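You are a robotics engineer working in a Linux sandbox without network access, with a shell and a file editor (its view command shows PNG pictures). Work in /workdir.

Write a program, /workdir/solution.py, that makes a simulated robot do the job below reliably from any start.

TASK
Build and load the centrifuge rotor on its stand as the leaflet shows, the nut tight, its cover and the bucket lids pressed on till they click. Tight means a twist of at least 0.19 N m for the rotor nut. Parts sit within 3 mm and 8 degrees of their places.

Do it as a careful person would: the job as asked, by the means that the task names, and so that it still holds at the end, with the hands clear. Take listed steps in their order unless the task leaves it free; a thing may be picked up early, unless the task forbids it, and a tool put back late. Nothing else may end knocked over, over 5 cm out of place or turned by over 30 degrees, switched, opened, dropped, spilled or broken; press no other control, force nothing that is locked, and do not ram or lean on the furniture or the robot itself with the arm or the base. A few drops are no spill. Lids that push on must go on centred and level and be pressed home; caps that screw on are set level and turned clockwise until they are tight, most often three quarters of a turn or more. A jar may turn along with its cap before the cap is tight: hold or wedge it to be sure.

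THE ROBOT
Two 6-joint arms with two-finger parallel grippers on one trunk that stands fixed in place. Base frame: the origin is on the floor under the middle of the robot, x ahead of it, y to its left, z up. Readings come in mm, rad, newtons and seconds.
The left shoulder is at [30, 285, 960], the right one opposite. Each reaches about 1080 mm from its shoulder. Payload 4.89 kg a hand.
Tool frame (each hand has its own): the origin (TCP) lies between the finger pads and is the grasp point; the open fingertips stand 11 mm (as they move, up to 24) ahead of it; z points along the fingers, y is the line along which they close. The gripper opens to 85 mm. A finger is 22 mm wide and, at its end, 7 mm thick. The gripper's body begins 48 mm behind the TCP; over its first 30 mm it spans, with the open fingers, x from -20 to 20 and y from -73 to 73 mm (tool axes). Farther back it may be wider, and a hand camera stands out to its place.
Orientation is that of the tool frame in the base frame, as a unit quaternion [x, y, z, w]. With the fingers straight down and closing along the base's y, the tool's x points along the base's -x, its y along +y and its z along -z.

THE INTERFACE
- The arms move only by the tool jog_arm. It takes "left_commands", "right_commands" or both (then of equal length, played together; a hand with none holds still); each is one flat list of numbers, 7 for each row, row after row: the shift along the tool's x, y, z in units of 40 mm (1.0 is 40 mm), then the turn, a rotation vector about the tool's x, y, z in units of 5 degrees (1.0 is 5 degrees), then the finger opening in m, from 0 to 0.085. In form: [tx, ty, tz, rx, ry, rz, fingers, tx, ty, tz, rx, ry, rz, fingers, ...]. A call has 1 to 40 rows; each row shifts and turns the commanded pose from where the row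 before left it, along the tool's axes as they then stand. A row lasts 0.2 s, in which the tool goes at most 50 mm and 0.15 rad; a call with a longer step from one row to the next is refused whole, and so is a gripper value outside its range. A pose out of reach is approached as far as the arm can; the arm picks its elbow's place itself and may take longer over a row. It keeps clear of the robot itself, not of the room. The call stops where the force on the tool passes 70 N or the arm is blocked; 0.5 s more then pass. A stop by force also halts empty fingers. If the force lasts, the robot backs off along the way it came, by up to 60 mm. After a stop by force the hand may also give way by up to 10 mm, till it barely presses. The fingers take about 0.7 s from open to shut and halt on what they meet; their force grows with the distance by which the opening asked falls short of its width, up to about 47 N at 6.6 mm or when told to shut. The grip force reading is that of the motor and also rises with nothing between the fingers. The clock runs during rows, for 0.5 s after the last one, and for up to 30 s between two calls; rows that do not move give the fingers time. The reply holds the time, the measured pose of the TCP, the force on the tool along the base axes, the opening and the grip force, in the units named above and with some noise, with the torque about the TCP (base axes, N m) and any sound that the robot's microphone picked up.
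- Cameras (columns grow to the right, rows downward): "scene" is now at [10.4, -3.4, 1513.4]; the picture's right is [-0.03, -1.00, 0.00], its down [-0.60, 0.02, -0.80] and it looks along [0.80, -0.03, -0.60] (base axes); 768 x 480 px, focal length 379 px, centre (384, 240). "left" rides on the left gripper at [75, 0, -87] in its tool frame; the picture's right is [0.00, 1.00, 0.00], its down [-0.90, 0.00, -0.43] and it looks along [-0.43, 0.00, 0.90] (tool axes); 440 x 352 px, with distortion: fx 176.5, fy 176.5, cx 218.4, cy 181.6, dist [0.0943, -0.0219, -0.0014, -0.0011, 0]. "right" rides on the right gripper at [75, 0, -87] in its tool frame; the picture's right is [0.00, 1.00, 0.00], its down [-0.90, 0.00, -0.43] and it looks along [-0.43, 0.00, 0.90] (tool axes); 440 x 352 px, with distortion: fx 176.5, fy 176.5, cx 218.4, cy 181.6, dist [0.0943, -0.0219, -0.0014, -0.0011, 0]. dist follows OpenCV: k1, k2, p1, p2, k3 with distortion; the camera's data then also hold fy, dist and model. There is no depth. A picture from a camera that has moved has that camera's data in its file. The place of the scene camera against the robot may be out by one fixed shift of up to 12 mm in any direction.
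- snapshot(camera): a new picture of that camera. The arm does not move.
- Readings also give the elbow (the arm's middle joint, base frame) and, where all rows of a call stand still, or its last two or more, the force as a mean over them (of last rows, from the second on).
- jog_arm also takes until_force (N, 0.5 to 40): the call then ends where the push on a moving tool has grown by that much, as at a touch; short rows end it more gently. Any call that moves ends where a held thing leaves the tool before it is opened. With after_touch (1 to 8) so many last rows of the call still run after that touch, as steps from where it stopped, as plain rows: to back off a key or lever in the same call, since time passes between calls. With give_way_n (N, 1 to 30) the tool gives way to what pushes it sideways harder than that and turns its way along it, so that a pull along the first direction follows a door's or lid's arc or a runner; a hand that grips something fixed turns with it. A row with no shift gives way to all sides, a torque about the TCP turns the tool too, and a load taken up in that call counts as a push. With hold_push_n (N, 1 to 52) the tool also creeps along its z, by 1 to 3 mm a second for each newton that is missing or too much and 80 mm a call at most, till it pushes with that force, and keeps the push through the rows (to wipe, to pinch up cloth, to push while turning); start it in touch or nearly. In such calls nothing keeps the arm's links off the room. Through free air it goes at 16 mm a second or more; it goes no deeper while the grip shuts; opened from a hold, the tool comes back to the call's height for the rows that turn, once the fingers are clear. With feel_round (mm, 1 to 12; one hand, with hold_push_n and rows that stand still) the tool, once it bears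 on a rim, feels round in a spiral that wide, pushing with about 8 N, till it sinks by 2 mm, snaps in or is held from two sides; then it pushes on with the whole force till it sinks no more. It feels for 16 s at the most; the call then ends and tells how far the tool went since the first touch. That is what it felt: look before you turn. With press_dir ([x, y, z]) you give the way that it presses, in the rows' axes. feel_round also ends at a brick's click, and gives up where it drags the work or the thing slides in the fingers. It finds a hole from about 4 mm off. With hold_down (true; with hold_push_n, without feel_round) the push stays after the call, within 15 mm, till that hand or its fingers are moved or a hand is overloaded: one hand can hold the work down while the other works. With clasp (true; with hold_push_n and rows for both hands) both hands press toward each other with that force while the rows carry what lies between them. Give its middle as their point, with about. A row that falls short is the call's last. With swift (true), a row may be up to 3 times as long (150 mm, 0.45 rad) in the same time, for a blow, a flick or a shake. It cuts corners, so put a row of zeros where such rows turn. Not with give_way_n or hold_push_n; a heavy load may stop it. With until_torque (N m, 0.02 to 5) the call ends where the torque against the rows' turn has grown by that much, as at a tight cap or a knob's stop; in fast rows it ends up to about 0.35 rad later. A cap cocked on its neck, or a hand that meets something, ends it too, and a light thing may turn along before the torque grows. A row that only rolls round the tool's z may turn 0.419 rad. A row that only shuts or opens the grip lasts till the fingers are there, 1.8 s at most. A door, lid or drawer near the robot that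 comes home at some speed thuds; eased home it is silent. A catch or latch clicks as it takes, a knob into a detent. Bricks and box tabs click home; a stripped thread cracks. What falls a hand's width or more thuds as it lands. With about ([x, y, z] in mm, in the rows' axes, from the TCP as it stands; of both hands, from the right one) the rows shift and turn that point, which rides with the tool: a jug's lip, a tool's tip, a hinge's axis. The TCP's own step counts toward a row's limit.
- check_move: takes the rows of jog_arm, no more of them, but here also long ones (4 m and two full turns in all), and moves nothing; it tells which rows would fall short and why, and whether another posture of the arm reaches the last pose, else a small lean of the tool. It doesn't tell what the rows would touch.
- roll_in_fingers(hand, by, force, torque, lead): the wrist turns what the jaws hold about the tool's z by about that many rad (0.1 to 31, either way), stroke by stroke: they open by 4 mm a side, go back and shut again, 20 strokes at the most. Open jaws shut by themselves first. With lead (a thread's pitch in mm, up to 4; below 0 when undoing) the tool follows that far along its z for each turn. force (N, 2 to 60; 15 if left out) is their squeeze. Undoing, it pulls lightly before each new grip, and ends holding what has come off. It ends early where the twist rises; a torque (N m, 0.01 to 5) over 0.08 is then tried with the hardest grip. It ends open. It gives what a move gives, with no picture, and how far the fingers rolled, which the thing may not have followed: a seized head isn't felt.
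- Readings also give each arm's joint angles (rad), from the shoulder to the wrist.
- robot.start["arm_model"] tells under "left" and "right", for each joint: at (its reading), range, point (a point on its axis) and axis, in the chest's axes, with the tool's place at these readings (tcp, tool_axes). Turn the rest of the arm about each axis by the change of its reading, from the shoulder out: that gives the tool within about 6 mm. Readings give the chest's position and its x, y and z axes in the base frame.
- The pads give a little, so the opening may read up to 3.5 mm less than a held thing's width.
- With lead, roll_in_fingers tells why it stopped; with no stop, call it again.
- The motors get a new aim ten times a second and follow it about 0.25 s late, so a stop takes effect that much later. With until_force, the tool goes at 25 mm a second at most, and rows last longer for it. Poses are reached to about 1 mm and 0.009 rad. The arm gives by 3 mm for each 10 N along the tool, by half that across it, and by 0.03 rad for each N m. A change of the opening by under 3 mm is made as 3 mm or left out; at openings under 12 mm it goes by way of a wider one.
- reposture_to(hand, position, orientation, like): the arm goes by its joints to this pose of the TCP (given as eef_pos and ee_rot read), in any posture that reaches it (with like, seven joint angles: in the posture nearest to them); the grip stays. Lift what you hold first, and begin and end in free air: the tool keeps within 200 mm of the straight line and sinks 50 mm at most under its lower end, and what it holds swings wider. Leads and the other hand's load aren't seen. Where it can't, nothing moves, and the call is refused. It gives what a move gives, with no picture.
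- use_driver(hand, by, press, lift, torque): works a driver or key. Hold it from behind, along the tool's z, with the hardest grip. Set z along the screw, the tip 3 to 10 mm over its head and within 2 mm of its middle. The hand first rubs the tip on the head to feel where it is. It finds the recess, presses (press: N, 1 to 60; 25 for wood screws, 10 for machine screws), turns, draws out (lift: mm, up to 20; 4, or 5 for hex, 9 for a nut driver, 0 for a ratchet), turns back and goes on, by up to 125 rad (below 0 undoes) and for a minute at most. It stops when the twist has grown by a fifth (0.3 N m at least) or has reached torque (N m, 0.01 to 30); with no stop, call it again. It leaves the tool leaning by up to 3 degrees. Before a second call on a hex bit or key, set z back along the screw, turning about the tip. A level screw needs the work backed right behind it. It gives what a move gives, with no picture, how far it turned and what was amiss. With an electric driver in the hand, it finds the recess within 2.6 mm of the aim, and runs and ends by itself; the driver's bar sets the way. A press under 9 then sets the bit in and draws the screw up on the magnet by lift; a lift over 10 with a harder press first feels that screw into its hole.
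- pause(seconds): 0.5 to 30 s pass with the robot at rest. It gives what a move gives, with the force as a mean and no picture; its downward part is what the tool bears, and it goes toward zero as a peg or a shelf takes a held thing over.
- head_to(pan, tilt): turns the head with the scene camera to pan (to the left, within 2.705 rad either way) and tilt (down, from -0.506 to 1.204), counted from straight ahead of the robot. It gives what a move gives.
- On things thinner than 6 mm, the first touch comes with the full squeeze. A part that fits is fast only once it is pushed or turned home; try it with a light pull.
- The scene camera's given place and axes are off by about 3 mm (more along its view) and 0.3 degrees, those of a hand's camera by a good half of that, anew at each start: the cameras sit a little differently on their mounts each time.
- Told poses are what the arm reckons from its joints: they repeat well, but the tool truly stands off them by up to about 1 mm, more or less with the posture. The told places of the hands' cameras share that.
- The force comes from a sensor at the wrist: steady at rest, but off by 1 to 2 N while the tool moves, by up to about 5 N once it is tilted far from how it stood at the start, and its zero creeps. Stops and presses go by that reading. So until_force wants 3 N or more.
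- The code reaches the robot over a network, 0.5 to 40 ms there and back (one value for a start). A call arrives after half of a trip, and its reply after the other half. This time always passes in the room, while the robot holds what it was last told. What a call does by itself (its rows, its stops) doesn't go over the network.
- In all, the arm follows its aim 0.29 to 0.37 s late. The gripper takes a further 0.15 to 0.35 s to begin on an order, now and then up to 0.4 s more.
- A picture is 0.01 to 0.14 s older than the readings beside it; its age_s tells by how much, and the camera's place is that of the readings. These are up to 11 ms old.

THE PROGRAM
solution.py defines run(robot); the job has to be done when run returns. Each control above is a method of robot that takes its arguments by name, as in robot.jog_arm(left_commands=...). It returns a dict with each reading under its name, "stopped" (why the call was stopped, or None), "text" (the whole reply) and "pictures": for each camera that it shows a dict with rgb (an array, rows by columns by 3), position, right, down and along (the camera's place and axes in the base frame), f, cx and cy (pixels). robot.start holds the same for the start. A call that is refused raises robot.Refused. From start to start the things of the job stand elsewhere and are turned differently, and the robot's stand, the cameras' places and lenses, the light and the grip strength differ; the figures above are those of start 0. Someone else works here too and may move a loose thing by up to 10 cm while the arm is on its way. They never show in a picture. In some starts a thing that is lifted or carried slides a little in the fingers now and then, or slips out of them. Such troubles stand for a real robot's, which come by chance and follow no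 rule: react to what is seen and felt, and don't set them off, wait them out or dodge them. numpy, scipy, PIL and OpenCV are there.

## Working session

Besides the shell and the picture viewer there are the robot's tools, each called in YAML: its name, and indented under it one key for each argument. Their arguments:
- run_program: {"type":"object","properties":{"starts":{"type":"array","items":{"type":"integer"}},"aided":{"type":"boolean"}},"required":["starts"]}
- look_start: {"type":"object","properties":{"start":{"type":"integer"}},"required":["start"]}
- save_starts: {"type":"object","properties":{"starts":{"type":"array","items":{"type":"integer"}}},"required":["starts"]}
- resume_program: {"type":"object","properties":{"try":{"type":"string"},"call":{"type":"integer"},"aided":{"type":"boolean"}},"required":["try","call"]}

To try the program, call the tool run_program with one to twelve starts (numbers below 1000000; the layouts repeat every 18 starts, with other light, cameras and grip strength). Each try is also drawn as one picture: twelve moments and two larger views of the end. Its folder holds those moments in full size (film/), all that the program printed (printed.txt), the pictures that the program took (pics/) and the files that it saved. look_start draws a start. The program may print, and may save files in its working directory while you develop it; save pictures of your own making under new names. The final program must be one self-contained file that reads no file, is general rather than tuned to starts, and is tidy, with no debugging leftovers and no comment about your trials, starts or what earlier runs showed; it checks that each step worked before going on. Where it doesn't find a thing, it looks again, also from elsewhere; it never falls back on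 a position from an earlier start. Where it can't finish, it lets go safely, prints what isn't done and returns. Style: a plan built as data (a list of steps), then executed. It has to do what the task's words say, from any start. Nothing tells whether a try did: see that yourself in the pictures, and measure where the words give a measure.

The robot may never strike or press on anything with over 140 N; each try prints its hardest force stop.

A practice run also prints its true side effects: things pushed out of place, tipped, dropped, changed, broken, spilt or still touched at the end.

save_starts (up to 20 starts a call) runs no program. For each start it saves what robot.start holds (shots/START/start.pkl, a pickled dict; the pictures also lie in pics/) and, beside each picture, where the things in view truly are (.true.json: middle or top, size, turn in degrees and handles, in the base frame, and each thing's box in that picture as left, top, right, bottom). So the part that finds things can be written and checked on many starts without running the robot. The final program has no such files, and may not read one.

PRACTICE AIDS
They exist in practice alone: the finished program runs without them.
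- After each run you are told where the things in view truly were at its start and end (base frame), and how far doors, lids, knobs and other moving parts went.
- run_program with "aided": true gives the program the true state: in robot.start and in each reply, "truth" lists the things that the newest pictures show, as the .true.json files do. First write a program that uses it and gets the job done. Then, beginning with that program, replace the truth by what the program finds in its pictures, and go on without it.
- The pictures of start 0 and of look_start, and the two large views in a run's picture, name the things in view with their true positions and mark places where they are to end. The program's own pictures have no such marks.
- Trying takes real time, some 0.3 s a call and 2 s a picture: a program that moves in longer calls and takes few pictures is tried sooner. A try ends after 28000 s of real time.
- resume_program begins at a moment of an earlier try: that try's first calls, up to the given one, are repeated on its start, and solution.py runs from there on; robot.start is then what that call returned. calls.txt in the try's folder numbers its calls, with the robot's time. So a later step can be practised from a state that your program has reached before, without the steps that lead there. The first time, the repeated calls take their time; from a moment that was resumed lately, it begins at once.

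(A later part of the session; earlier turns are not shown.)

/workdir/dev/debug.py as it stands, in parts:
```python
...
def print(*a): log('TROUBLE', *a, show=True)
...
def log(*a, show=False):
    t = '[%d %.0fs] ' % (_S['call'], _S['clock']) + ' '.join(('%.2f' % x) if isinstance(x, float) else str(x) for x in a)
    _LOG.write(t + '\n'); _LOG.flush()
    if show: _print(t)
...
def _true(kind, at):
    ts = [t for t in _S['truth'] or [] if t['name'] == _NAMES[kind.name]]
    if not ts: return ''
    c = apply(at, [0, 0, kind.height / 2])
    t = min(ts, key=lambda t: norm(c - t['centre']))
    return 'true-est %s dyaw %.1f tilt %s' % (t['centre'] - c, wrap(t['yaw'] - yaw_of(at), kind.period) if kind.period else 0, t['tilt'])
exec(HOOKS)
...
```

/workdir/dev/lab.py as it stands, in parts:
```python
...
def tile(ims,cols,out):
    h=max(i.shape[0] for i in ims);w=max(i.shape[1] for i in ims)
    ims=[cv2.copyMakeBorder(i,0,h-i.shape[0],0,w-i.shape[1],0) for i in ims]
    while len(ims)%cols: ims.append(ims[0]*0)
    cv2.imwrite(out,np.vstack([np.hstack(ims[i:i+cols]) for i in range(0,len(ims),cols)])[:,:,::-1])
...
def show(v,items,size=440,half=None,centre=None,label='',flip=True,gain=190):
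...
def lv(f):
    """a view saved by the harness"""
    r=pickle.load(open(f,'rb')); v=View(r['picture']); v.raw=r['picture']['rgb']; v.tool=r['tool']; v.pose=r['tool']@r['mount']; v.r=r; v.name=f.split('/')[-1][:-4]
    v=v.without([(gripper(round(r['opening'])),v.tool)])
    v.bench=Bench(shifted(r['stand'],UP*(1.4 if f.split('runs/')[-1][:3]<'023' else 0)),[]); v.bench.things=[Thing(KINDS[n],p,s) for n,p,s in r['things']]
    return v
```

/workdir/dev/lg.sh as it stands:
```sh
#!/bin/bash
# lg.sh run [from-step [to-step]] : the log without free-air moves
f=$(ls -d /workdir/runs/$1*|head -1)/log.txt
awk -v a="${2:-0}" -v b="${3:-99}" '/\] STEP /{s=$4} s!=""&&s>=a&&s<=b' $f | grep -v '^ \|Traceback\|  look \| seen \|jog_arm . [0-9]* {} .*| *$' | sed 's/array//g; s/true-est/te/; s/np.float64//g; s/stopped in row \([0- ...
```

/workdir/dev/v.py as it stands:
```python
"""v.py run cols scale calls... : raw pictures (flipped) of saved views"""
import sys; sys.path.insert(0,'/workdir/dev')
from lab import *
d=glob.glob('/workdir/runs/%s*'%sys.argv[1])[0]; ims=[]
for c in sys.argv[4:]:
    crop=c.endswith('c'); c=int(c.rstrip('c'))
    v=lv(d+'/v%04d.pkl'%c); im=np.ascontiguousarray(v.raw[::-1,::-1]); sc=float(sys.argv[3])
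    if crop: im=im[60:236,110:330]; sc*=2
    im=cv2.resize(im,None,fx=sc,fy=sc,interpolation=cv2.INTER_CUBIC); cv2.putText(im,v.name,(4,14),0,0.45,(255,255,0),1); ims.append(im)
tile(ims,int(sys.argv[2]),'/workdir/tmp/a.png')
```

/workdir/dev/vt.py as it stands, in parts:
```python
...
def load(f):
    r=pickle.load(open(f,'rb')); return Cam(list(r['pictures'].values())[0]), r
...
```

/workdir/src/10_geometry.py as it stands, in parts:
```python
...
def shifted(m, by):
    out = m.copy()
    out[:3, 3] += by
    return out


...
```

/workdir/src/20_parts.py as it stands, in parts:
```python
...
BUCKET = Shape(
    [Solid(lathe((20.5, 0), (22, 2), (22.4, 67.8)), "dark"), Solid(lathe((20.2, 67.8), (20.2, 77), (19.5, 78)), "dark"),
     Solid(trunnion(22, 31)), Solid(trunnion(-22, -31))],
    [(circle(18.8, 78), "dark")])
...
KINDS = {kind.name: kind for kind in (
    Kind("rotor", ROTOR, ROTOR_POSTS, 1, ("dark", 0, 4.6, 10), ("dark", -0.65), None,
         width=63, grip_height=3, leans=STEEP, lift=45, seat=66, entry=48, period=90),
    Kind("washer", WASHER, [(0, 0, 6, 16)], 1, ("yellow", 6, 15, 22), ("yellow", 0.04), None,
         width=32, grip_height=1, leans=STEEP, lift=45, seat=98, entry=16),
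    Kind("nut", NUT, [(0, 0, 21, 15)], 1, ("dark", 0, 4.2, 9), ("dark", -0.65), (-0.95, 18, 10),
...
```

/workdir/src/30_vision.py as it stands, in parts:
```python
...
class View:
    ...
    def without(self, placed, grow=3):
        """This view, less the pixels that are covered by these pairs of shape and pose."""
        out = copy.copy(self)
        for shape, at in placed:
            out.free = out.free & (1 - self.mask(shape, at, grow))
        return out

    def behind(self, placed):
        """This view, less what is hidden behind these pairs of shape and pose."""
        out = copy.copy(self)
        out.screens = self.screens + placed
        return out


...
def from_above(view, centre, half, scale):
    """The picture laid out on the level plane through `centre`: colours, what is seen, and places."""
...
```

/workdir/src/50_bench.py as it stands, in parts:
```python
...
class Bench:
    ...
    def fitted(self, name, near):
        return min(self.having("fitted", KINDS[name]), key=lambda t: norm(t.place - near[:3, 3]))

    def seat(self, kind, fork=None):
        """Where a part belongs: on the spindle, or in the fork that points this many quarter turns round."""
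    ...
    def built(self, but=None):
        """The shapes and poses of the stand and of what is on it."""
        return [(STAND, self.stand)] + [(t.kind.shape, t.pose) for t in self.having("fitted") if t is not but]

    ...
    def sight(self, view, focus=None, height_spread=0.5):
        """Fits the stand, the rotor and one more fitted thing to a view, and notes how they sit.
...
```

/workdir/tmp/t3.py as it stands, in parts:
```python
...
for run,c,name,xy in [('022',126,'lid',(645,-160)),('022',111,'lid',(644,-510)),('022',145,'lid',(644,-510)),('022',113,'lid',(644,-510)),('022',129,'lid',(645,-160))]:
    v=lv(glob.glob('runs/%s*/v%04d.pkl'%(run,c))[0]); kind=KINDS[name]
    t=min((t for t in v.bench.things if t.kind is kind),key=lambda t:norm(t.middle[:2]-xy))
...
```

View /workdir/runs/023_start3/film.png

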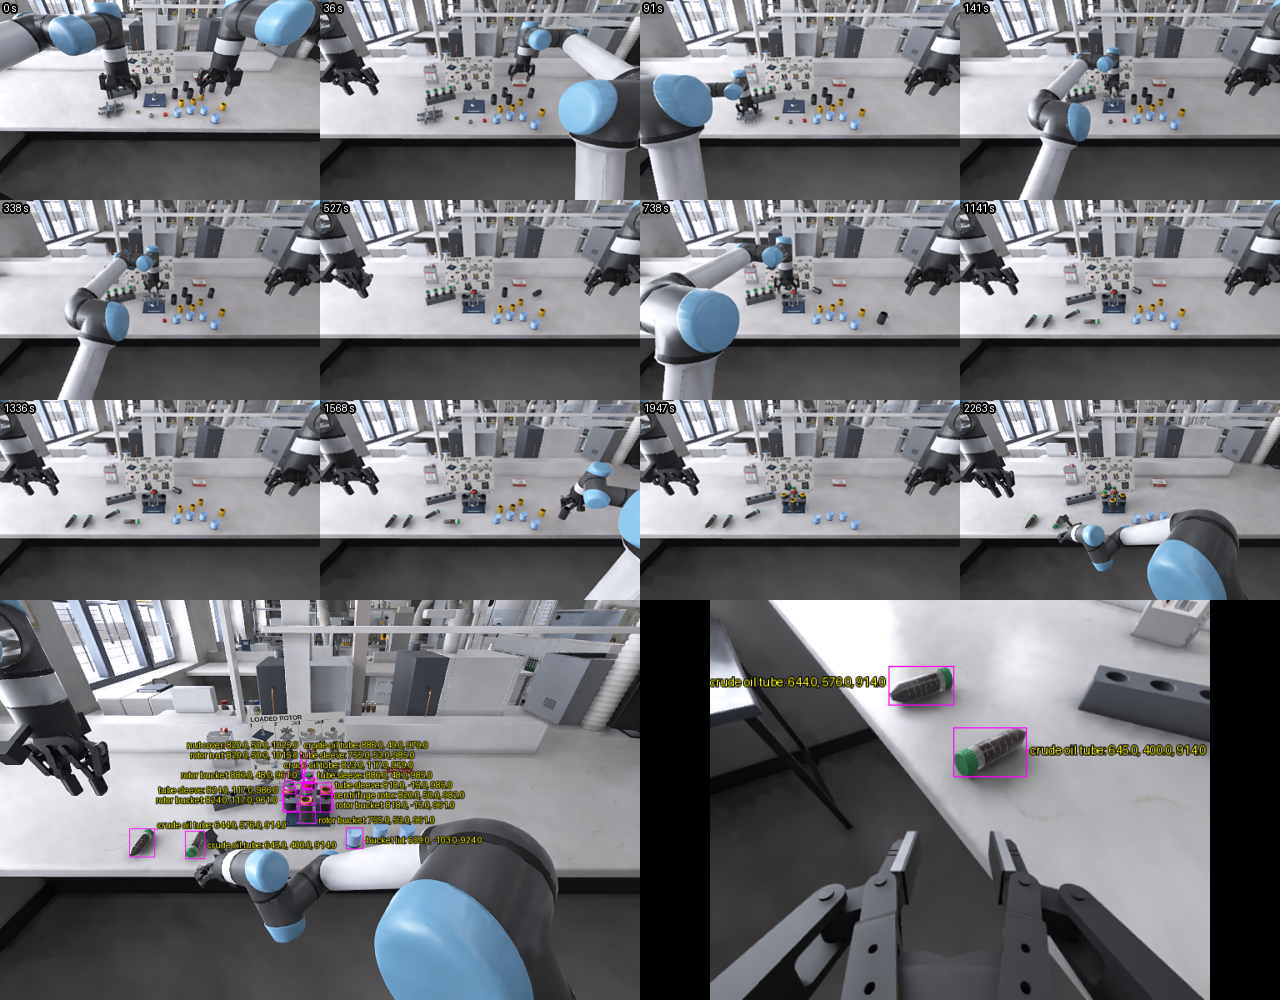

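```bash
cd /workdir && grep -a "SURVEY" runs/023_start3/log.txt | sed "s/('sleeve', [^)]*), //g; s/('lid', [^)]*), //g; s/\.0//g" | cut -c1-420; python3 - <<'EOF'
import re
for l in open('/workdir/runs/023_start3/log.txt'):
    m=re.match(r'\[(\d+) ',l)
    if m and 221<=int(m.group(1))<=410 and ' seen ' in l:
        b=re.findall(r"\('bucket', (\[[^]]*\]), (\d+), ([\d.]+), ([\d.]+)",l)
        if b: print(m.group(1),b)
EOF
```

```text
[186 615s]  SURVEY [('bucket', [963, -197], 0, 0.91), ('bucket', [980, -475], 90, 0.83), ('tube', [888, 341], 0, 1), ('tube', [913, 289], 0, 0.97), ('tube', [938, 239], 0, 1), ('bucket', [871, 402], 90, 0.51), ('bucket', [1074, 139], 90, 0.56), ('bucket', [925, 244], 90, 0.55), ('bucket', [1098, -71], 90, 0.67), ('bucket', [1080, 83], 90, 0.5), ('tube', [864, 392], 0, 1)] missing {'bucket': -5}
[255 827s]  SURVEY [('bucket', [650, -526], 90, 0.68), ('tube', [888, 341], 0, 1), ('tube', [913, 290], 0, 1), ('tube', [937, 239], 0, 1), ('bucket', [871, 402], 90, 0.51), ('bucket', [856, 367], 90, 0.59), ('bucket', [1073, 137], 90, 0.59), ('bucket', [649, -511], 0, 0.95), ('bucket', [925, 244], 90, 0.56), ('tube', [864, 391], 0, 1)] missing {'bucket': -4}
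[362 1195s]  SURVEY [('tube', [645, 190], 88, 0.85), ('tube', [717, 332], 88, 0.8), ('tube', [644, 577], 88, 0.91), ('bucket', [951, -14], 0, 0.5), ('bucket', [1073, 138], 90, 0.61), ('bucket', [645, 553], 90, 0.58), ('tube', [644, 471], 88, 0.97)] missing {'bucket': -2}
[400 1355s]  SURVEY [('tube', [645, 191], 88, 0.88), ('tube', [716, 332], 88, 0.9), ('tube', [644, 577], 88, 0.92), ('bucket', [1074, 138], 90, 0.55), ('bucket', [942, 218], 90, 0.56), ('bucket', [1023, -141], 90, 0.95), ('tube', [644, 471], 88, 0.96)] missing {'bucket': -2}
[451 1533s]  SURVEY [('tube', [645, 190], 88, 0.92), ('tube', [716, 333], 88, 0.9), ('tube', [644, 577], 88, 0.84), ('bucket', [618, -499], 90, 0.75), ('bucket', [1074, 138], 90, 0.52), ('bucket', [942, 217], 90, 0.51), ('bucket', [1092, -66], 90, 0.57), ('bucket', [644, 452], 90, 0.52), ('tube', [644, 471], 88, 0.98)] missing {'bucket': -4}
[613 1952s]  SURVEY [('tube', [716, 333], 88, 0.9), ('tube', [644, 576], 88, 0.89), ('tube', [644, 471], 88, 1)] missing {}
[635 2009s]  SURVEY [('tube', [716, 332], 88, 0.88), ('tube', [643, 577], 88, 0.89), ('tube', [642, 475], 88, 0.98)] missing {}
[676 2118s]  SURVEY [('tube', [711, 327], 88, 0.9), ('tube', [641, 578], 88, 0.69), ('lid', [690, -193], 0, 0.76)] missing {}
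[694 2171s]  SURVEY [('tube', [721, 318], 88, 0.92), ('tube', [641, 578], 88, 0.74), ('lid', [683, -279], 0, 0.86)] missing {}
226 [('[650.0, -526.1]', '90', '0.68', '3.3')]
229 [('[870.9, 402.2]', '90', '0.51', '1.2')]
231 [('[856.3, 366.6]', '90', '0.59', '2.0')]
234 [('[1072.8, 137.3]', '90', '0.59', '1.5')]
236 [('[1072.8, 137.3]', '90', '0.59', '1.5')]
242 [('[649.5, -510.7]', '0', '0.95', '6.8')]
245 [('[924.7, 244.4]', '90', '0.56', '2.3')]
250 [('[649.5, -510.7]', '0', '0.95', '6.8')]
253 [('[924.7, 244.4]', '90', '0.56', '2.3')]
258 [('[649.0, -512.1]', '0', '0.99', '8.3')]
260 [('[649.5, -510.7]', '0', '0.93', '7.3')]
262 [('[649.0, -511.6]', '0', '0.85', '6.3')]
332 [('[951.2, -14.1]', '0', '0.5', '1.1')]
341 [('[1073.9, 138.0]', '90', '0.56', '1.5')]
349 [('[1072.9, 137.8]', '90', '0.61', '1.6')]
354 [('[644.7, 552.8]', '90', '0.58', '2.3')]
379 [('[1073.9, 137.8]', '90', '0.55', '1.4')]
387 [('[942.3, 217.7]', '90', '0.56', '1.2')]
390 [('[1022.7, -140.7]', '90', '0.95', '4.0')]
403 [('[1018.5, -144.2]', '90', '0.53', '2.3')]
406 [('[1022.3, -140.9]', '90', '0.89', '5.5')]
409 [('[1019.3, -142.7]', '90', '0.53', '1.8')]
```

```bash
cd /workdir && awk '/\] STEP 12/{p=1} p' runs/023_start3/log.txt | grep -a "choose\|TROUBLE\|STEP\|lowered\| grip \|RESULT\|FAILED" | sed 's/true-est/te/' | cut -c1-170; grep -a "^\[72[3-9]" runs/023_start3/log.txt | cut -c1-420
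```

```text
[554 1774s] STEP 12 tube 0
[554 1774s]  choose left tube at [645. 190. 914.] tilt 88: h-90 l60 -> [888.  50. 927.] tilt 0 h-20 l28 merit 15.7
[563 1803s]  grip [-1.05 -1.79  1.74] tilt 4.7 sup 0.65 95 te [ 0.31 -9.87 -2.09] dyaw 0.0 tilt 89
[565 1812s]  grip [-6.9  -1.53  5.5 ] tilt 8.1 sup 0.73 91 te [-0.13  0.25  9.85] dyaw 0.0 tilt 6
[574 1832s]  lowered True -2.81
[577 1835s]  RESULT tube 0 [([887.0, 52.0], [927.0, 1032.0], -53.0, 0)]
[577 1835s] STEP 13 tube 1
[577 1835s]  choose left tube at [716. 333. 914.] tilt 88: h-45 l2 -> [678. 258. 912.] tilt 88 h45 l2 merit 32.9
[579 1846s] TROUBLE tube: the tube is not where it was
[579 1846s]  choose left tube at [644. 577. 914.] tilt 88: h0 l2 -> [607. 647. 912.] tilt 88 h-45 l2 merit 33.8
[581 1855s] TROUBLE tube: the tube is not where it was
[581 1855s]  choose None
[581 1855s] TROUBLE tube: none is found within reach
[613 1952s]  choose left tube at [644. 471. 914.] tilt 88: h0 l48 -> [822. 118. 927.] tilt 0 h-20 l40 merit 15.5
[620 1969s] TROUBLE tube: it has slipped out of the fingers
[635 2009s]  choose left tube at [642. 475. 914.] tilt 88: h0 l48 -> [822. 118. 927.] tilt 0 h-20 l40 merit 15.2
[643 2026s]  grip [-1.49 -1.36 -0.35] tilt 4.4 sup 0.77 142 te [-0.89 -0.29 -3.29] dyaw 0.0 tilt 89
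[645 2033s]  grip [-0.21 -1.07 -1.87] tilt 4.0 sup 0.71 143 te [ 4.45 -2.17 -2.03] dyaw 0.0 tilt 6
[649 2046s]  lowered True 0.95
[652 2049s]  RESULT tube 1 [([823.0, 117.0], [925.0, 1033.0], -91.0, 4)]
[652 2049s] STEP 14 tube 3
[652 2049s]  choose left tube at [736. 571. 914.] tilt 88: h174 l52 -> [823. -15. 927.] tilt 0 h-32 l36 merit 0.3
[655 2062s] TROUBLE tube: the tube is not where it was
[655 2062s]  choose left tube at [716. 332. 914.] tilt 88: h-44 l18 -> [592. 400. 912.] tilt 88 h-0 l18 merit 32.7
[663 2084s] TROUBLE tube: the fingers missed the tube
[663 2084s]  choose left tube at [716. 331. 914.] tilt 88: h-45 l2 -> [592. 400. 912.] tilt 88 h-0 l2 merit 30.4
[665 2089s] TROUBLE tube: the tube is not where it was
[665 2089s]  choose left tube at [644. 576. 914.] tilt 88: h-0 l18 -> [592. 435. 912.] tilt 88 h-0 l18 merit 34.1
[667 2094s] TROUBLE tube: the tube is not where it was
[676 2118s]  choose left tube at [711. 327. 914.] tilt 88: h135 l2 -> [697. 400. 912.] tilt 88 h-0 l2 merit 27.5
[684 2142s] TROUBLE tube: it has slipped out of the fingers
[694 2171s]  choose left tube at [721. 318. 914.] tilt 88: h134 l2 -> [697. 400. 912.] tilt 88 h-0 l2 merit 27.7
[703 2196s]  grip [ 3.21 -0.2  -2.05] tilt 2.0 sup 0.70 193 te [ 0.2  -0.2  -4.51] dyaw 0.0 tilt 89
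[707 2211s]  choose right tube at [645. 400. 914.] tilt 88: h180 l60 -> [823. -15. 927.] tilt 0 h28 l28 merit 10.3
[723 2242s] TROUBLE tube: the fingers missed the tube
[723 2242s]  choose right tube at [648. 400. 914.] tilt 88: h-179 l60 -> [823. -15. 927.] tilt 0 h28 l28 merit 5.4
[725 2247s] TROUBLE tube: the right arm did not get where it was sent
[725 2247s]  choose right tube at [648. 400. 914.] tilt 88: h-179 l60 -> [823. -15. 927.] tilt 0 h28 l28 merit 5.4
[727 2255s] TROUBLE tube: the right arm did not get where it was sent
[727 2255s]  choose right tube at [648. 400. 914.] tilt 88: h-179 l60 -> [823. -15. 927.] tilt 0 h28 l28 merit 5.4
[728 2261s] TROUBLE tube: the right arm did not get where it was sent
[728 2261s]  choose right tube at [648. 400. 914.] tilt 88: h-179 l60 -> [823. -15. 927.] tilt 0 h28 l28 merit 5.4
[729 2263s] TROUBLE tube: the right arm did not get where it was sent
[729 2263s] FAILED 14 Trouble('the tube could not be fitted')
[723 2242s]     jog_arm r 20 {} [578.2 387.  971.4] F [-1.1 -1.4 -3.1] T [ 0.01 -0.3   0.25] o 45.00 | right hand out of reach, approached as far as the arm can: row 1 (row 1: joint 3 at its end (1 is at the shoulder); short by 1.0 mm and 0.105 rad)
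[723 2242s] TROUBLE tube: the fingers missed the tube
[723 2242s]  choose right tube at [648. 400. 914.] tilt 88: h-179 l60 -> [823. -15. 927.] tilt 0 h28 l28 merit 5.4
[724 2245s]     jog_arm r 40 {} [503.5 270.  988.3] F [-2.  -0.6 -1.4] T [-0.12 -0.12  0.21] o 45.00 | right hand out of reach, approached as far as the arm can: row 8 (row 8: joint 3 at its end (1 is at the shoulder); short by 31.0 mm and 0.017 rad)
[725 2247s]     jog_arm r 27 {} [449.1 205.3 987.4] F [-1.5  0.  -0.4] T [-0.05  0.03  0.12] o 45.00 | right hand out of reach, approached as far as the arm can: row 4 (row 4: joint 3 at its end (1 is at the shoulder); short by 1.0 mm and 0.122 rad)
[725 2247s] TROUBLE tube: the right arm did not get where it was sent
[725 2247s]  choose right tube at [648. 400. 914.] tilt 88: h-179 l60 -> [823. -15. 927.] tilt 0 h28 l28 merit 5.4
[726 2251s]     jog_arm r 40 {} [398.1 120.1 986.9] F [-0.9  0.8  1.8] T [ 0.13 -0.03  0.1 ] o 45.00 | right hand out of reach, approached as far as the arm can: row 11 (row 11: joint 3 at its end (1 is at the shoulder); short by 32.0 mm and 0.017 rad)
[727 2255s]     jog_arm r 19 {} [334.   85.9 972.6] F [ 2.5 -0.8  1.9] T [0.03 0.1  0.11] o 45.00 | 
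[727 2255s] TROUBLE tube: the right arm did not get where it was sent
[727 2255s]  choose right tube at [648. 400. 914.] tilt 88: h-179 l60 -> [823. -15. 927.] tilt 0 h28 l28 merit 5.4
[728 2261s]     jog_arm r 35 {} [498.1 287.9 973.5] F [ 1.4 -2.5 -3.1] T [0.52 0.01 0.5 ] o 45.00 | right hand out of reach, approached as far as the arm can: row 22 (row 22: joint 6 at its end (1 is at the shoulder); short by 8.0 mm and 0.07 rad)
[728 2261s] TROUBLE tube: the right arm did not get where it was sent
[728 2261s]  choose right tube at [648. 400. 914.] tilt 88: h-179 l60 -> [823. -15. 927.] tilt 0 h28 l28 merit 5.4
[729 2263s]     jog_arm r 16 {} [504.8 292.6 973.2] F [ 1.2 -1.9 -3.1] T [ 0.47 -0.06  0.38] o 45.00 | right hand out of reach, approached as far as the arm can: row 3 (row 3: joint 6 at its end (1 is at the shoulder); short by 8.0 mm and 0.087 rad)
[729 2263s] TROUBLE tube: the right arm did not get where it was sent
[729 2263s] FAILED 14 Trouble('the tube could not be fitted')
[729 2263s] Traceback (most recent call last):
```

```bash
cd /workdir && ls -l --time-style=full-iso runs/023_start3/{state00,state08,state14}.pkl runs/023_start3/film.png runs/023_start4/{state00,state20}.pkl runs/023_start4/film.png | awk '{print $7,$9}'; for r in "15[2-5]" "2(19|20|21|22)" "41[3-8]" "6(1[7-9]|2[01])" "66[0-3]" "68[1-5]" "72[12]"; do grep -aE "^\[$r " runs/023_start3/log.txt | grep -v "seen\|choose" | sed 's/ T \[[^]]*\]//; s/  */ /g' | cut -c1-230; echo; done
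```

```text
00:00:00.000000000 runs/023_start3/film.png
16:21:48.748981600 runs/023_start3/state00.pkl
16:50:50.256123472 runs/023_start3/state08.pkl
17:01:26.583473949 runs/023_start3/state14.pkl
00:00:00.000000000 runs/023_start4/film.png
16:21:46.020880439 runs/023_start4/state00.pkl
16:53:00.971143947 runs/023_start4/state20.pkl
[152 508s] jog_arm r 1 {} [ 951.3 -410. 993.6] F [-0.1 -0.5 0.5] o 40.90 | 
[153 509s] jog_arm r 3 {} [ 951.8 -410.3 1000.8] F [ 0. -0.9 -0.9] o 40.90 | 
[154 511s] jog_arm r 9 {} [ 951.3 -409.9 1053.7] F [ 0.3 -1.3 -0.4] o 0.00 | stopped in row 5 (right hand): the held thing left the tool; the commanded pose is now the measured one
[154 511s] TROUBLE bucket: it has slipped out of the fingers
[155 513s] pause l 0 {'seconds': 2} [ 449.1 449.4 1249.9] F [1.1 0.5 0.4] o 0.00 | 

[219 708s] jog_arm r 1 {} [ 962.2 -198.1 994.2] F [ 0.8 -1.2 -0.5] o 40.30 | 
[220 710s] jog_arm r 3 {} [ 962.1 -198.2 1001.7] F [ 0.8 -1.3 -1.7] o 40.30 | 
[221 711s] jog_arm r 9 {} [ 961.5 -198.4 1071. ] F [ 0.6 -1.1 -0.4] o 0.00 | stopped in row 7 (right hand): the held thing left the tool; the commanded pose is now the measured one
[221 711s] TROUBLE bucket: it has slipped out of the fingers
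[222 714s] pause l 0 {'seconds': 2} [ 450.7 447.7 1249.2] F [0.9 0.1 0.7] o 84.90 | 

[413 1413s] jog_arm r 1 {} [ 991.2 -171.4 937.1] F [ 1. -1.9 -1.3] o 44.30 | 
[414 1415s] jog_arm r 3 {} [ 991.2 -171.5 945. ] F [ 1.3 -1.1 -3. ] o 44.30 | 
[415 1417s] jog_arm r 9 {} [ 991.1 -172.3 1022.3] F [ 1.1 -1.4 -3.5] o 44.30 | 
[416 1417s] look right
[416 1417s] grip [-6.06 -0.43 7.45] tilt 2.8 sup 0.57 79 true-est [-3.75 -3.16 0.64] dyaw 86.2 tilt 90
[417 1424s] jog_arm r 29 {} [ 600.3 -511. 989.5] F [ 0. -1.2 -1.1] o 30.40 | heard: thud stopped in row 26 (right hand): the held thing left the tool; the commanded pose is now the measured one
[417 1424s] TROUBLE bucket: it has slipped out of the fingers
[418 1426s] pause l 0 {'seconds': 2} [ 450.8 449.3 1250.4] F [ 1.3 -0.1 1.1] o 85.20 | 

[617 1963s] jog_arm l 12 {'until_force': 8} [703.5 470.9 927.6] F [ 2.3 -1.3 3.7] o 45.30 | 
[618 1965s] jog_arm l 1 {} [703.6 470.9 927.7] F [ 2.1 -1.3 3.6] o 29.10 | 
[619 1966s] jog_arm l 3 {} [703.5 470.8 935.5] F [ 2.9 -1.5 2.7] o 29.10 | 
[620 1969s] jog_arm l 11 {} [ 703.8 470.5 1039.7] F [ 2.6 -1.3 3. ] o 0.00 | heard: thud stopped in row 11 (left hand): the held thing left the tool; the commanded pose is now the measured one
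[620 1969s] TROUBLE tube: it has slipped out of the fingers
[621 1972s] pause l 0 {'seconds': 2} [ 703.8 470.5 1039.5] F [ 2. -1.2 2.6] o 0.00 | 

[660 2080s] jog_arm l 12 {'until_force': 8} [700.1 346.7 929.9] F [ 1.5 -0.2 2.3] o 41.50 | 
[661 2081s] jog_arm l 1 {} [700.1 346.7 929.9] F [ 0.8 -0.4 2.7] o 27.60 | 
[662 2082s] jog_arm l 1 {} [700.1 346.8 929.9] F [ 1.2 -0.4 2.1] o 41.20 | 
[663 2084s] jog_arm l 7 {} [699.8 347.2 978.1] F [ 1.3 -0.2 1. ] o 41.20 | 
[663 2084s] TROUBLE tube: the fingers missed the tube

[681 2138s] jog_arm l 12 {'until_force': 8} [688.9 349. 929. ] F [0.6 0. 0.9] o 40.30 | 
[682 2139s] jog_arm l 1 {} [688. 349.2 928.9] F [1.2 0.2 1. ] o 27.30 | 
[683 2141s] jog_arm l 3 {} [688.5 349.3 936.9] F [ 1. -0.4 0.2] o 27.30 | 
[684 2142s] jog_arm l 11 {} [ 688.6 349.1 1012.4] F [ 0.6 -0.5 0.4] o 0.00 | heard: thud stopped in row 7 (left hand): the held thing left the tool; the commanded pose is now the measured one
[684 2142s] TROUBLE tube: it has slipped out of the fingers
[685 2145s] pause l 0 {'seconds': 2} [ 688.7 349.2 1012.3] F [ 0.8 -0.4 0.3] o 0.00 | 

[721 2240s] jog_arm r 1 {} [579.4 387.9 971.4] F [-1.2 -1.8 -2.9] o 45.00 | 
[722 2241s] jog_arm r 40 {} [579.3 386.9 971.5] F [-1.5 -1.7 -3.1] o 45.00 | right hand out of reach, approached as far as the arm can: row 1 (row 1: joint 3 at its end (1 is at the shoulder); short by 1.0 mm and 0.105 rad)
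```

```bash
cd /workdir && python3 dev/v.py 023_start3 4 0.85 403 409 579 581 563 565 615 655 657 665 678 709 2>&1 | tail -1; ls runs/023_start3/v0{6,7}*.pkl | sed 's/.*v0//; s/.pkl//' | tr '\n' ' '
```

```text
FileNotFoundError: [Errno 2] No such file or directory: '/workdir/runs/023_start3/v0657.pkl'
600 602 605 607 610 613 615 623 625 628 630 633 635 637 643 645 652 655 658 665 667 669 671 674 676 679 687 689 692 694 697 703 711 
```

```bash
cd /workdir && python3 dev/v.py 023_start3 4 0.85 403 409 579 581 563 565 655 665 667 679 416 226
```

```text
(no output)
```

View /workdir/tmp/a.png

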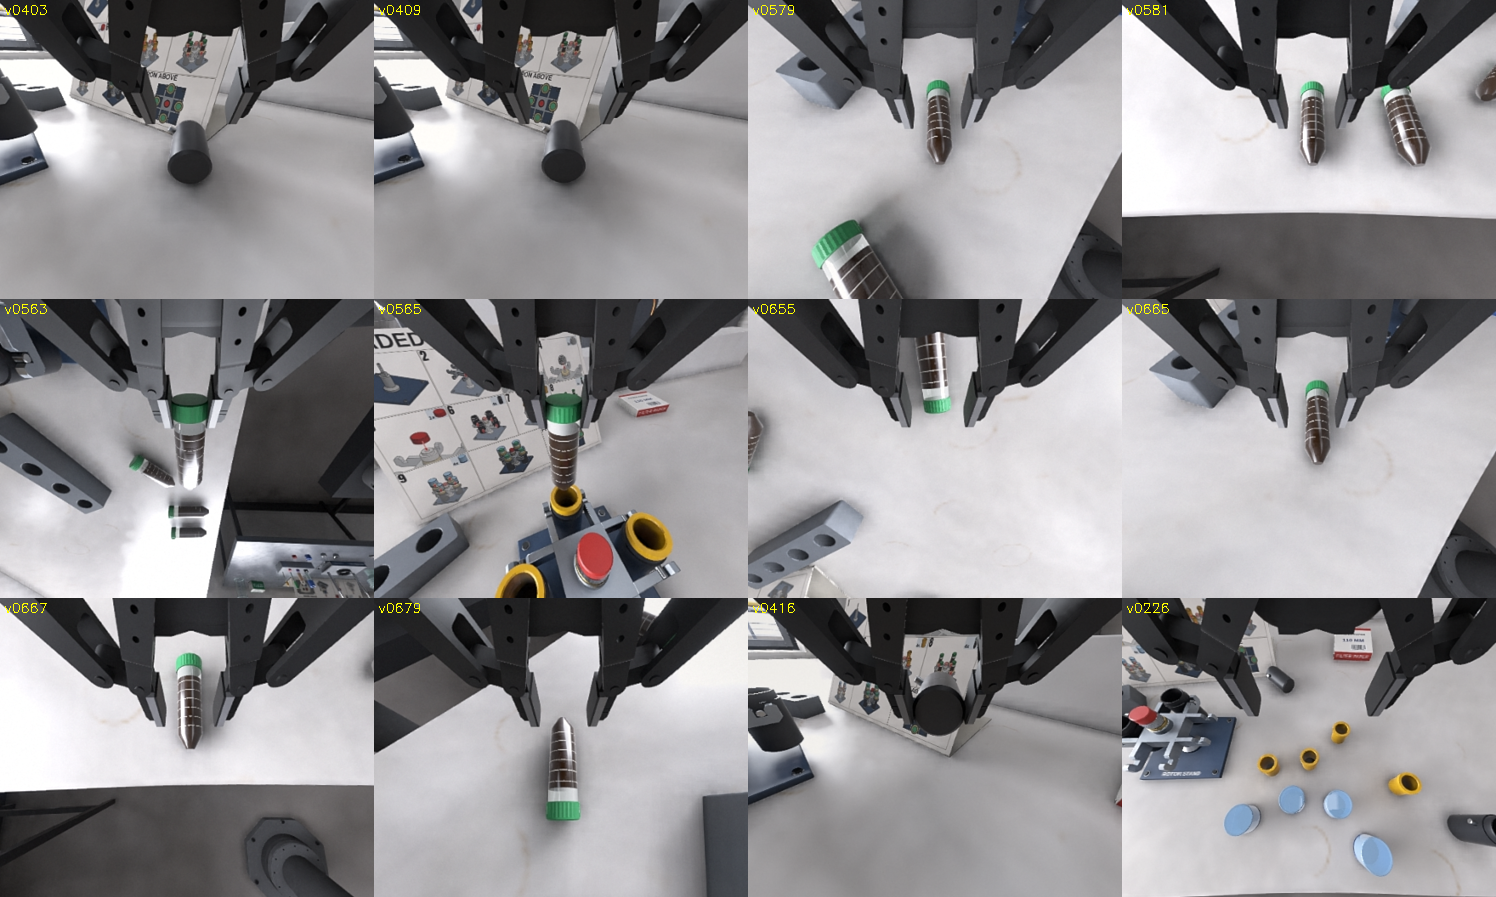

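```bash
cd /workdir && python3 - <<'EOF'
import json,glob
for k in range(18):
    seen={}
    for f in glob.glob('shots/%d/pics/*.true.json'%k):
        for t in json.load(open(f))['things']:
            if not any(w in t['name'] for w in ('rotor','tube s','crude','lid','washer','cover')): seen[t['name']]=t
    if k<1: print(seen)
    print(k,[(n,t['centre']) for n,t in seen.items()])
EOF
python3 - <<'EOF'
import pickle,glob
seen={}
for f in sorted(glob.glob('/workdir/runs/0[12][3689]*/v*.pkl')):
    for t in pickle.load(open(f,'rb')).get('truth') or []:
        if 'leaf' in t['name'] or 'holder' in t['name']: seen[(f.split('/')[3],t['name'])]={k:v for k,v in t.items() if k not in('name','box')}
for k,v in seen.items(): print(k,v)
EOF
grep -a "STEP\| grip \|lowered\|RESULT" runs/023_start4/log.txt | sed 's/true-est/te/; s/  */ /g' | awk '/STEP 8 /{p=1} p' | cut -c1-130
```

```text
{}
0 []
1 []
2 []
3 []
4 []
5 []
6 []
7 []
8 []
9 []
10 []
11 []
12 []
13 []
14 []
15 []
16 []
17 []
[189 558s] STEP 8 sleeve 0
[197 574s] grip [ 0.44 0.17 -0.28] tilt 0.4 sup 0.88 129 te [-1.01 -0.05 -0.09] dyaw 0.0 tilt 0
[199 579s] grip [ 1.2 0.2 -0.46] tilt 1.2 sup 0.77 130 te [-0.21 0.09 0.44] dyaw 0.0 tilt 0
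[208 595s] lowered True 5.68
[211 598s] RESULT sleeve 0 [([886.0, 50.0], [962.0, 1009.0], -74.0, 0)]
[211 598s] STEP 9 sleeve 1
[219 614s] grip [-0.18 0.18 -0.55] tilt 0.2 sup 0.84 129 te [-0.66 -0.52 0.09] dyaw 0.0 tilt 0
[221 621s] grip [-0.38 0.34 -0.81] tilt 0.6 sup 0.72 130 te [-0.21 -0.59 0.16] dyaw 0.0 tilt 0
[224 628s] lowered True 7.01
[227 631s] RESULT sleeve 1 [([821.0, 117.0], [962.0, 1009.0], -84.0, 0)]
[227 631s] STEP 10 sleeve 3
[236 649s] grip [0.36 0.31 0.47] tilt 0.4 sup 0.86 128 te [-0.77 0.03 0.87] dyaw 0.0 tilt 0
[238 653s] grip [ 1.34 0.53 -0.18] tilt 0.9 sup 0.84 128 te [ 0.62 -0.65 -0.54] dyaw 0.0 tilt 1
[241 660s] lowered True 7.07
[244 663s] RESULT sleeve 3 [([822.0, -16.0], [962.0, 1009.0], -49.0, 0)]
[244 663s] STEP 11 sleeve 2
[253 679s] grip [ 0.02 0.13 -0.25] tilt 0.0 sup 0.91 129 te [-1.2 0.07 0.71] dyaw 0.0 tilt 0
[255 685s] grip [ 1.47 0.12 -0.62] tilt 1.3 sup 0.71 129 te [-0.14 0.11 0.05] dyaw 0.0 tilt 0
[269 707s] lowered True 7.13
[272 710s] RESULT sleeve 2 [([755.0, 51.0], [962.0, 1009.0], -78.0, 0)]
[272 710s] STEP 12 tube 0
[283 738s] grip [-1.97 0.17 0.66] tilt 1.0 sup 1.00 37 te [ 0.54 -0.67 0.12] dyaw 0.0 tilt 1
[285 741s] grip [-2.5 0.12 0.76] tilt 1.4 sup 0.95 37 te [-0.01 0.14 -0.31] dyaw 0.0 tilt 1
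[289 754s] lowered True 0.94
[292 757s] RESULT tube 0 [([886.0, 48.0], [927.0, 1032.0], -156.0, 0)]
[292 757s] STEP 13 tube 1
[300 773s] grip [-0.18 -0.09 0.43] tilt 0.3 sup 1.00 39 te [ 0.49 0.46 -0.69] dyaw 0.0 tilt 0
[302 776s] grip [-0.65 -0.08 0.28] tilt 0.6 sup 1.00 38 te [-0.09 -0.02 -0.91] dyaw 0.0 tilt 0
[306 788s] lowered True 0.40
[309 792s] RESULT tube 1 [([821.0, 117.0], [926.0, 1032.0], -117.0, 1)]
[309 792s] STEP 14 tube 3
[317 806s] grip [-1.29 -0.08 0.07] tilt 1.0 sup 1.00 37 te [ 0.75 0.39 -0.65] dyaw 0.0 tilt 0
[319 812s] grip [-1.81 0.02 0.12] tilt 1.3 sup 1.00 37 te [-0.23 -0.42 -0.42] dyaw 0.0 tilt 1
[323 824s] lowered True 0.38
[326 828s] RESULT tube 3 [([819.0, -15.0], [926.0, 1032.0], -167.0, 1)]
[326 828s] STEP 15 tube 2
[336 845s] grip [-0.61 -0.18 -0.48] tilt 0.6 sup 1.00 37 te [-0.15 0.55 -0.6 ] dyaw 0.0 tilt 0
[338 851s] grip [-1.14 -0.09 -0.46] tilt 0.9 sup 0.95 38 te [ 0.22 0.03 -0.51] dyaw 0.0 tilt 1
[342 863s] lowered True 1.06
[345 867s] RESULT tube 2 [([754.0, 52.0], [926.0, 1032.0], -146.0, 1)]
[345 867s] STEP 16 lid 0
[354 887s] grip [-0.12 0. -0.66] tilt 0.5 sup 0.84 288 
[356 892s] grip [-0.11 0.01 -0.72] tilt 0.7 sup 0.76 288 
[359 900s] lowered True 1.69
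[370 921s] RESULT lid 0 []
[370 921s] STEP 17 lid 1
[378 941s] grip [ 0.48 0.03 -0.34] tilt 0.3 sup 0.76 283 
[380 946s] grip [ 0.82 -0.09 -0.74] tilt 0.2 sup 0.62 285 
[383 955s] lowered True 1.51
[394 976s] RESULT lid 1 []
[394 976s] STEP 18 lid 3
[402 995s] grip [-0.43 0.09 -0.84] tilt 0.7 sup 0.72 288 
[404 1001s] grip [-0.39 0.07 -0.95] tilt 1.0 sup 0.73 288 
[409 1012s] lowered True 2.06
[422 1035s] RESULT lid 3 []
[422 1035s] STEP 19 lid 2
[443 1094s] grip [ 0.69 -0.01 -0.74] tilt 0.5 sup 0.80 276 
[445 1101s] grip [ 1.04 -0.03 -1.1 ] tilt 0.2 sup 0.82 274 
[448 1109s] lowered True 2.01
[460 1132s] RESULT lid 2 []
```

```bash
cd /workdir && cat > tmp/t4.py <<'EOF'
import sys,time; sys.path.insert(0,'dev')
from lab import *
ims=[]
for run,c in [('022',249),('022',254),('023_start3',226),('023_start3',390),('023_start3',234),('023_start4',12)]:
    v=lv(glob.glob('runs/%s*/v%04d.pkl'%(run,c))[0])
    col,seen,pl=from_above(v,np.array([1000.,0,900]),400,1.6)
    im=(col*190*seen[...,None]).clip(0,255).astype(np.uint8)[::-1,::-1][100:400].copy()
    for x in range(900,1200,50):
        r=int((1400-x)/1.6)-100; cv2.line(im,(0,r),(500,r),(255,0,0),1); cv2.putText(im,str(x),(0,r-2),0,0.35,(255,255,0))
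    ims.append(im)
tile(ims,3,'tmp/a.png')
EOF
python3 tmp/t4.py; W=200 dev/lg.sh 023_start4 11 11 | grep -a "jog\|sight" | cut -c1-170 | tail -22
```

```text
[248 673s] jog_arm r 9 {'until_force': 8} [ 796.2 -374.5 956.9] F [ 0.2 -0.5 0.9] o 57.70 | 
[255 685s] sight [ 0.19 0.36 -0.5 ] sup 0.40 rotor [0.3] ('bucket', ([-64.22, 1.39, 17.76]), 'te [-1.74 -1.92 4.67] dyaw 0.1 tilt 0')
[258 690s] jog_arm r 18 {'until_force': 6} [ 758. 51. 1054.3] F [0.7 0.6 1.6] o 40.30 | touch@7
[260 693s] jog_arm r 15 {'until_force': 6} [ 756.6 52.5 1048.2] F [0.1 0.3 3.3] o 40.30 | touch@7
[263 697s] jog_arm r 14 {'until_force': 6} [ 758.2 52.5 1049.3] F [-0.2 -0.2 3.2] o 40.30 | touch@6
[266 702s] jog_arm r 16 {'until_force': 6} [ 755.4 51.7 1042.2] F [-2.6 -0.4 -0.8] o 40.30 | touch@10
[268 706s] jog_arm r 10 {'until_force': 6} [ 755.2 50.8 1024.9] F [-0.9 0.4 1.2] o 40.30 | 
[272 710s] sight [ 0.51 0.54 -0.33] sup 0.99 rotor [-0.7] ('sleeve', ([-65.81, 0.16, 61.9 ]), 'te [-0.47 0.13 0.11] dyaw 0.0 tilt 0')
```

View /workdir/tmp/a.png

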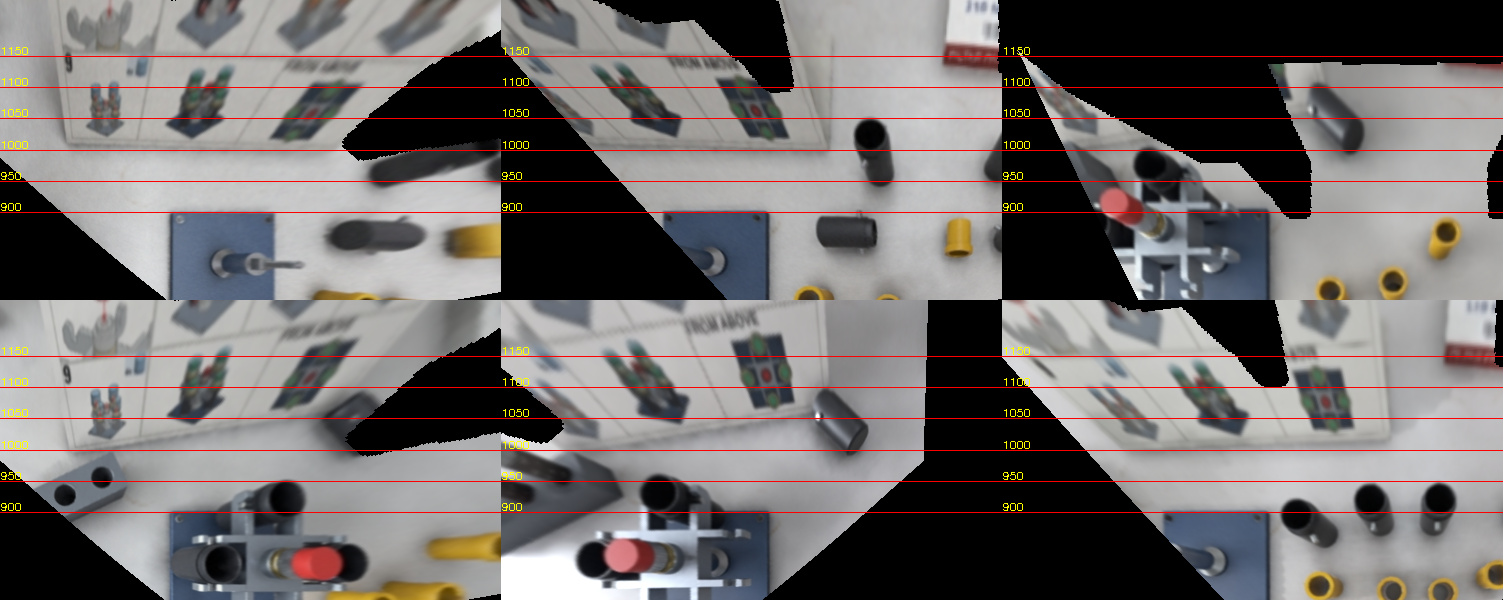

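```bash
cd /workdir && for r in 023_start4 023_start3; do grep -a " sight " runs/$r/log.txt | grep -a "('" | sed 's/true-est/te/; s/array//; s/np.float64//; s/  */ /g; s/ [0-9]*s\]/]/; s/rotor \[[^]]*\]//; s/dyaw.*//' | grep -av "'sleeve\|'tube" | cut -c1-120; echo; done
```

```text
[51] sight [-0.28 -0.46 -0.87] sup 0.73  ('rotor', ([ 0., 0., 66.]), 'te [-0.5 1.29 0.81] 
[67] sight [-0.34 -0.63 -0.74] sup 1.00  ('washer', ([ 0.73, -0.23, 96.98]), 'te [-1.17 0.69 1.69] 
[87] sight [-0.17 -0.15 -0.82] sup 0.77  ('nut', ([ 1.13, 0.44, 102.57]), 'te [-1.74 -0.46 2.69] 
[113] sight [-0.25 -0.72 -0.67] sup 0.98  ('cover', ([ 0.2 , 0.55, 118.31]), 'te [-0.72 -0. 0.8 ] 
[134] sight [-0.17 0.44 -0.12] sup 0.78  ('bucket', ([68.54, 1.13, 19.85]), 'te [-3.15 -1.74 1.2 ] 
[153] sight [-0.34 0.48 -0.84] sup 0.61  ('bucket', ([ 0.16, 67.07, 21.79]), 'te [-1.59 -1.71 -0.02] 
[171] sight [-0.34 0.56 -0.11] sup 0.73  ('bucket', ([ 2.13, -65.77, 20.56]), 'te [-1.56 0.04 1.48] 
[189] sight [ 0.34 0.99 -0.5 ] sup 0.59  ('bucket', ([-64.19, 3.44, 17.79]), 'te [-2.93 -3.61 4.65] 
[199] sight [ 0.16 0.55 -0.13] sup 0.85  ('bucket', ([68.17, 0.16, 19.89]), 'te [-2.1 -0.88 2.17] 
[221] sight [-0.55 0.18 -0.81] sup 0.76  ('bucket', ([ 1.36, 67.22, 21.98]), 'te [-0.59 -1.57 0.76] 
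[238] sight [-0.18 1.13 -0.06] sup 0.69  ('bucket', ([ 0.54, -65.57, 20.47]), 'te [-1.14 -0.73 1.53] 
[255] sight [ 0.19 0.36 -0.5 ] sup 0.40  ('bucket', ([-64.22, 1.39, 17.76]), 'te [-1.74 -1.92 4.67] 
[370] sight [-0.35 -0.8 -0.67] sup 0.67  ('lid', ([65.87, -0.69, 90.32]), '')
[394] sight [-0.27 -0.98 -0.4 ] sup 0.81  ('lid', ([-0.38, 67.4 , 90.3 ]), '')
[422] sight [-0.22 -0.36 -0.98] sup 0.72  ('lid', ([ 0.66, -65.85, 90.27]), '')
[460] sight [ 0.24 0.63 -0.26] sup 0.85  ('lid', ([-66.75, -1.01, 90.9 ]), '')

[44] sight [-0.51 -0.03 -0.57] sup 0.83  ('rotor', ([ 0., 0., 66.]), 'te [-0.36 -0.11 0.29] 
[61] sight [-0.39 -0.54 -0.64] sup 0.95  ('washer', ([ 1.1 , -0.87, 96.39]), 'te [-1.58 0.27 1.97] 
[82] sight [-0.63 0.28 -0.82] sup 0.79  ('nut', ([ 1.24, 0.07, 103.76]), 'te [-1.47 -0.5 1.28] 
[106] sight [-0.2 -0.62 -0.75] sup 1.00  ('cover', ([ 0.02, 0.52, 118.25]), 'te [-0.68 -0.05 0.73] 
[127] sight [-0.03 -0.21 -0.05] sup 0.82  ('bucket', ([68.03, 1.06, 20.83]), 'te [-1.87 -0.01 -0.06] 
[145] sight [-0.15 0.04 -1.01] sup 0.73  ('bucket', ([-1.35, 67.62, 20.43]), 'te [-1.36 -1.81 1.3 ] 
[277] sight [-0.79 0.67 -0.09] sup 0.57  ('bucket', ([ 1.28, -66.58, 21.77]), 'te [-1.36 -0.23 0.04] 
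[486] sight [ 0.23 0.56 -0.57] sup 0.54  ('bucket', ([-63.51, 2.61, 17.09]), 'te [-3.58 -2.31 5.2 ] 
[497] sight [ 0. 0.12 -0.41] sup 0.81  ('bucket', ([67.43, -0.38, 20.83]), 'te [-2.3 -0.88 1.31] 
[514] sight [-0.45 -0.03 -1.14] sup 0.73  ('bucket', ([ 0.66, 67.93, 20.63]), 'te [-1.07 -2.05 2.23] 
[531] sight [-0.65 0.9 -0.33] sup 0.66  ('bucket', ([ 0.57, -65.82, 21.74]), 'te [-0.78 -1.23 0.31] 
[548] sight [ 0.35 0.59 -0.64] sup 0.45  ('bucket', ([-63.97, 0.88, 17.08]), 'te [-2.25 -2.62 5.28] 
```

```bash
cd /workdir && cat > tmp/t5.py <<'EOF'
import sys,time; sys.path.insert(0,'dev')
from lab import *
ims=[]
for run,c,fork in [('023_start4',134,0),('023_start4',153,1),('023_start4',189,2),('023_start4',199,0),('023_start4',255,2),('023_start3',127,0),('023_start3',277,3),('023_start3',486,2),('023_start3',548,2),('023_start3',514,1)]:
    v=lv(glob.glob('runs/%s*/v%04d.pkl'%(run,c))[0]); B=v.bench
    at=B.seat(KINDS['bucket'],fork); t=B.fitted('bucket',at); t.pose=at
    if v.r['load']: v=v.without([(KINDS[v.r['load']].shape,v.tool@v.r['grip'])])
    sh,_=B.sight(v)
    ims.append(show(v.behind(B.built(but=t)),[(BUCKET,shifted(at,sh))],300,label='%s %d'%(run,c),gain=330))
tile(ims,5,'tmp/a.png')
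EOF
python3 tmp/t5.py
```

```text
(no output)
```

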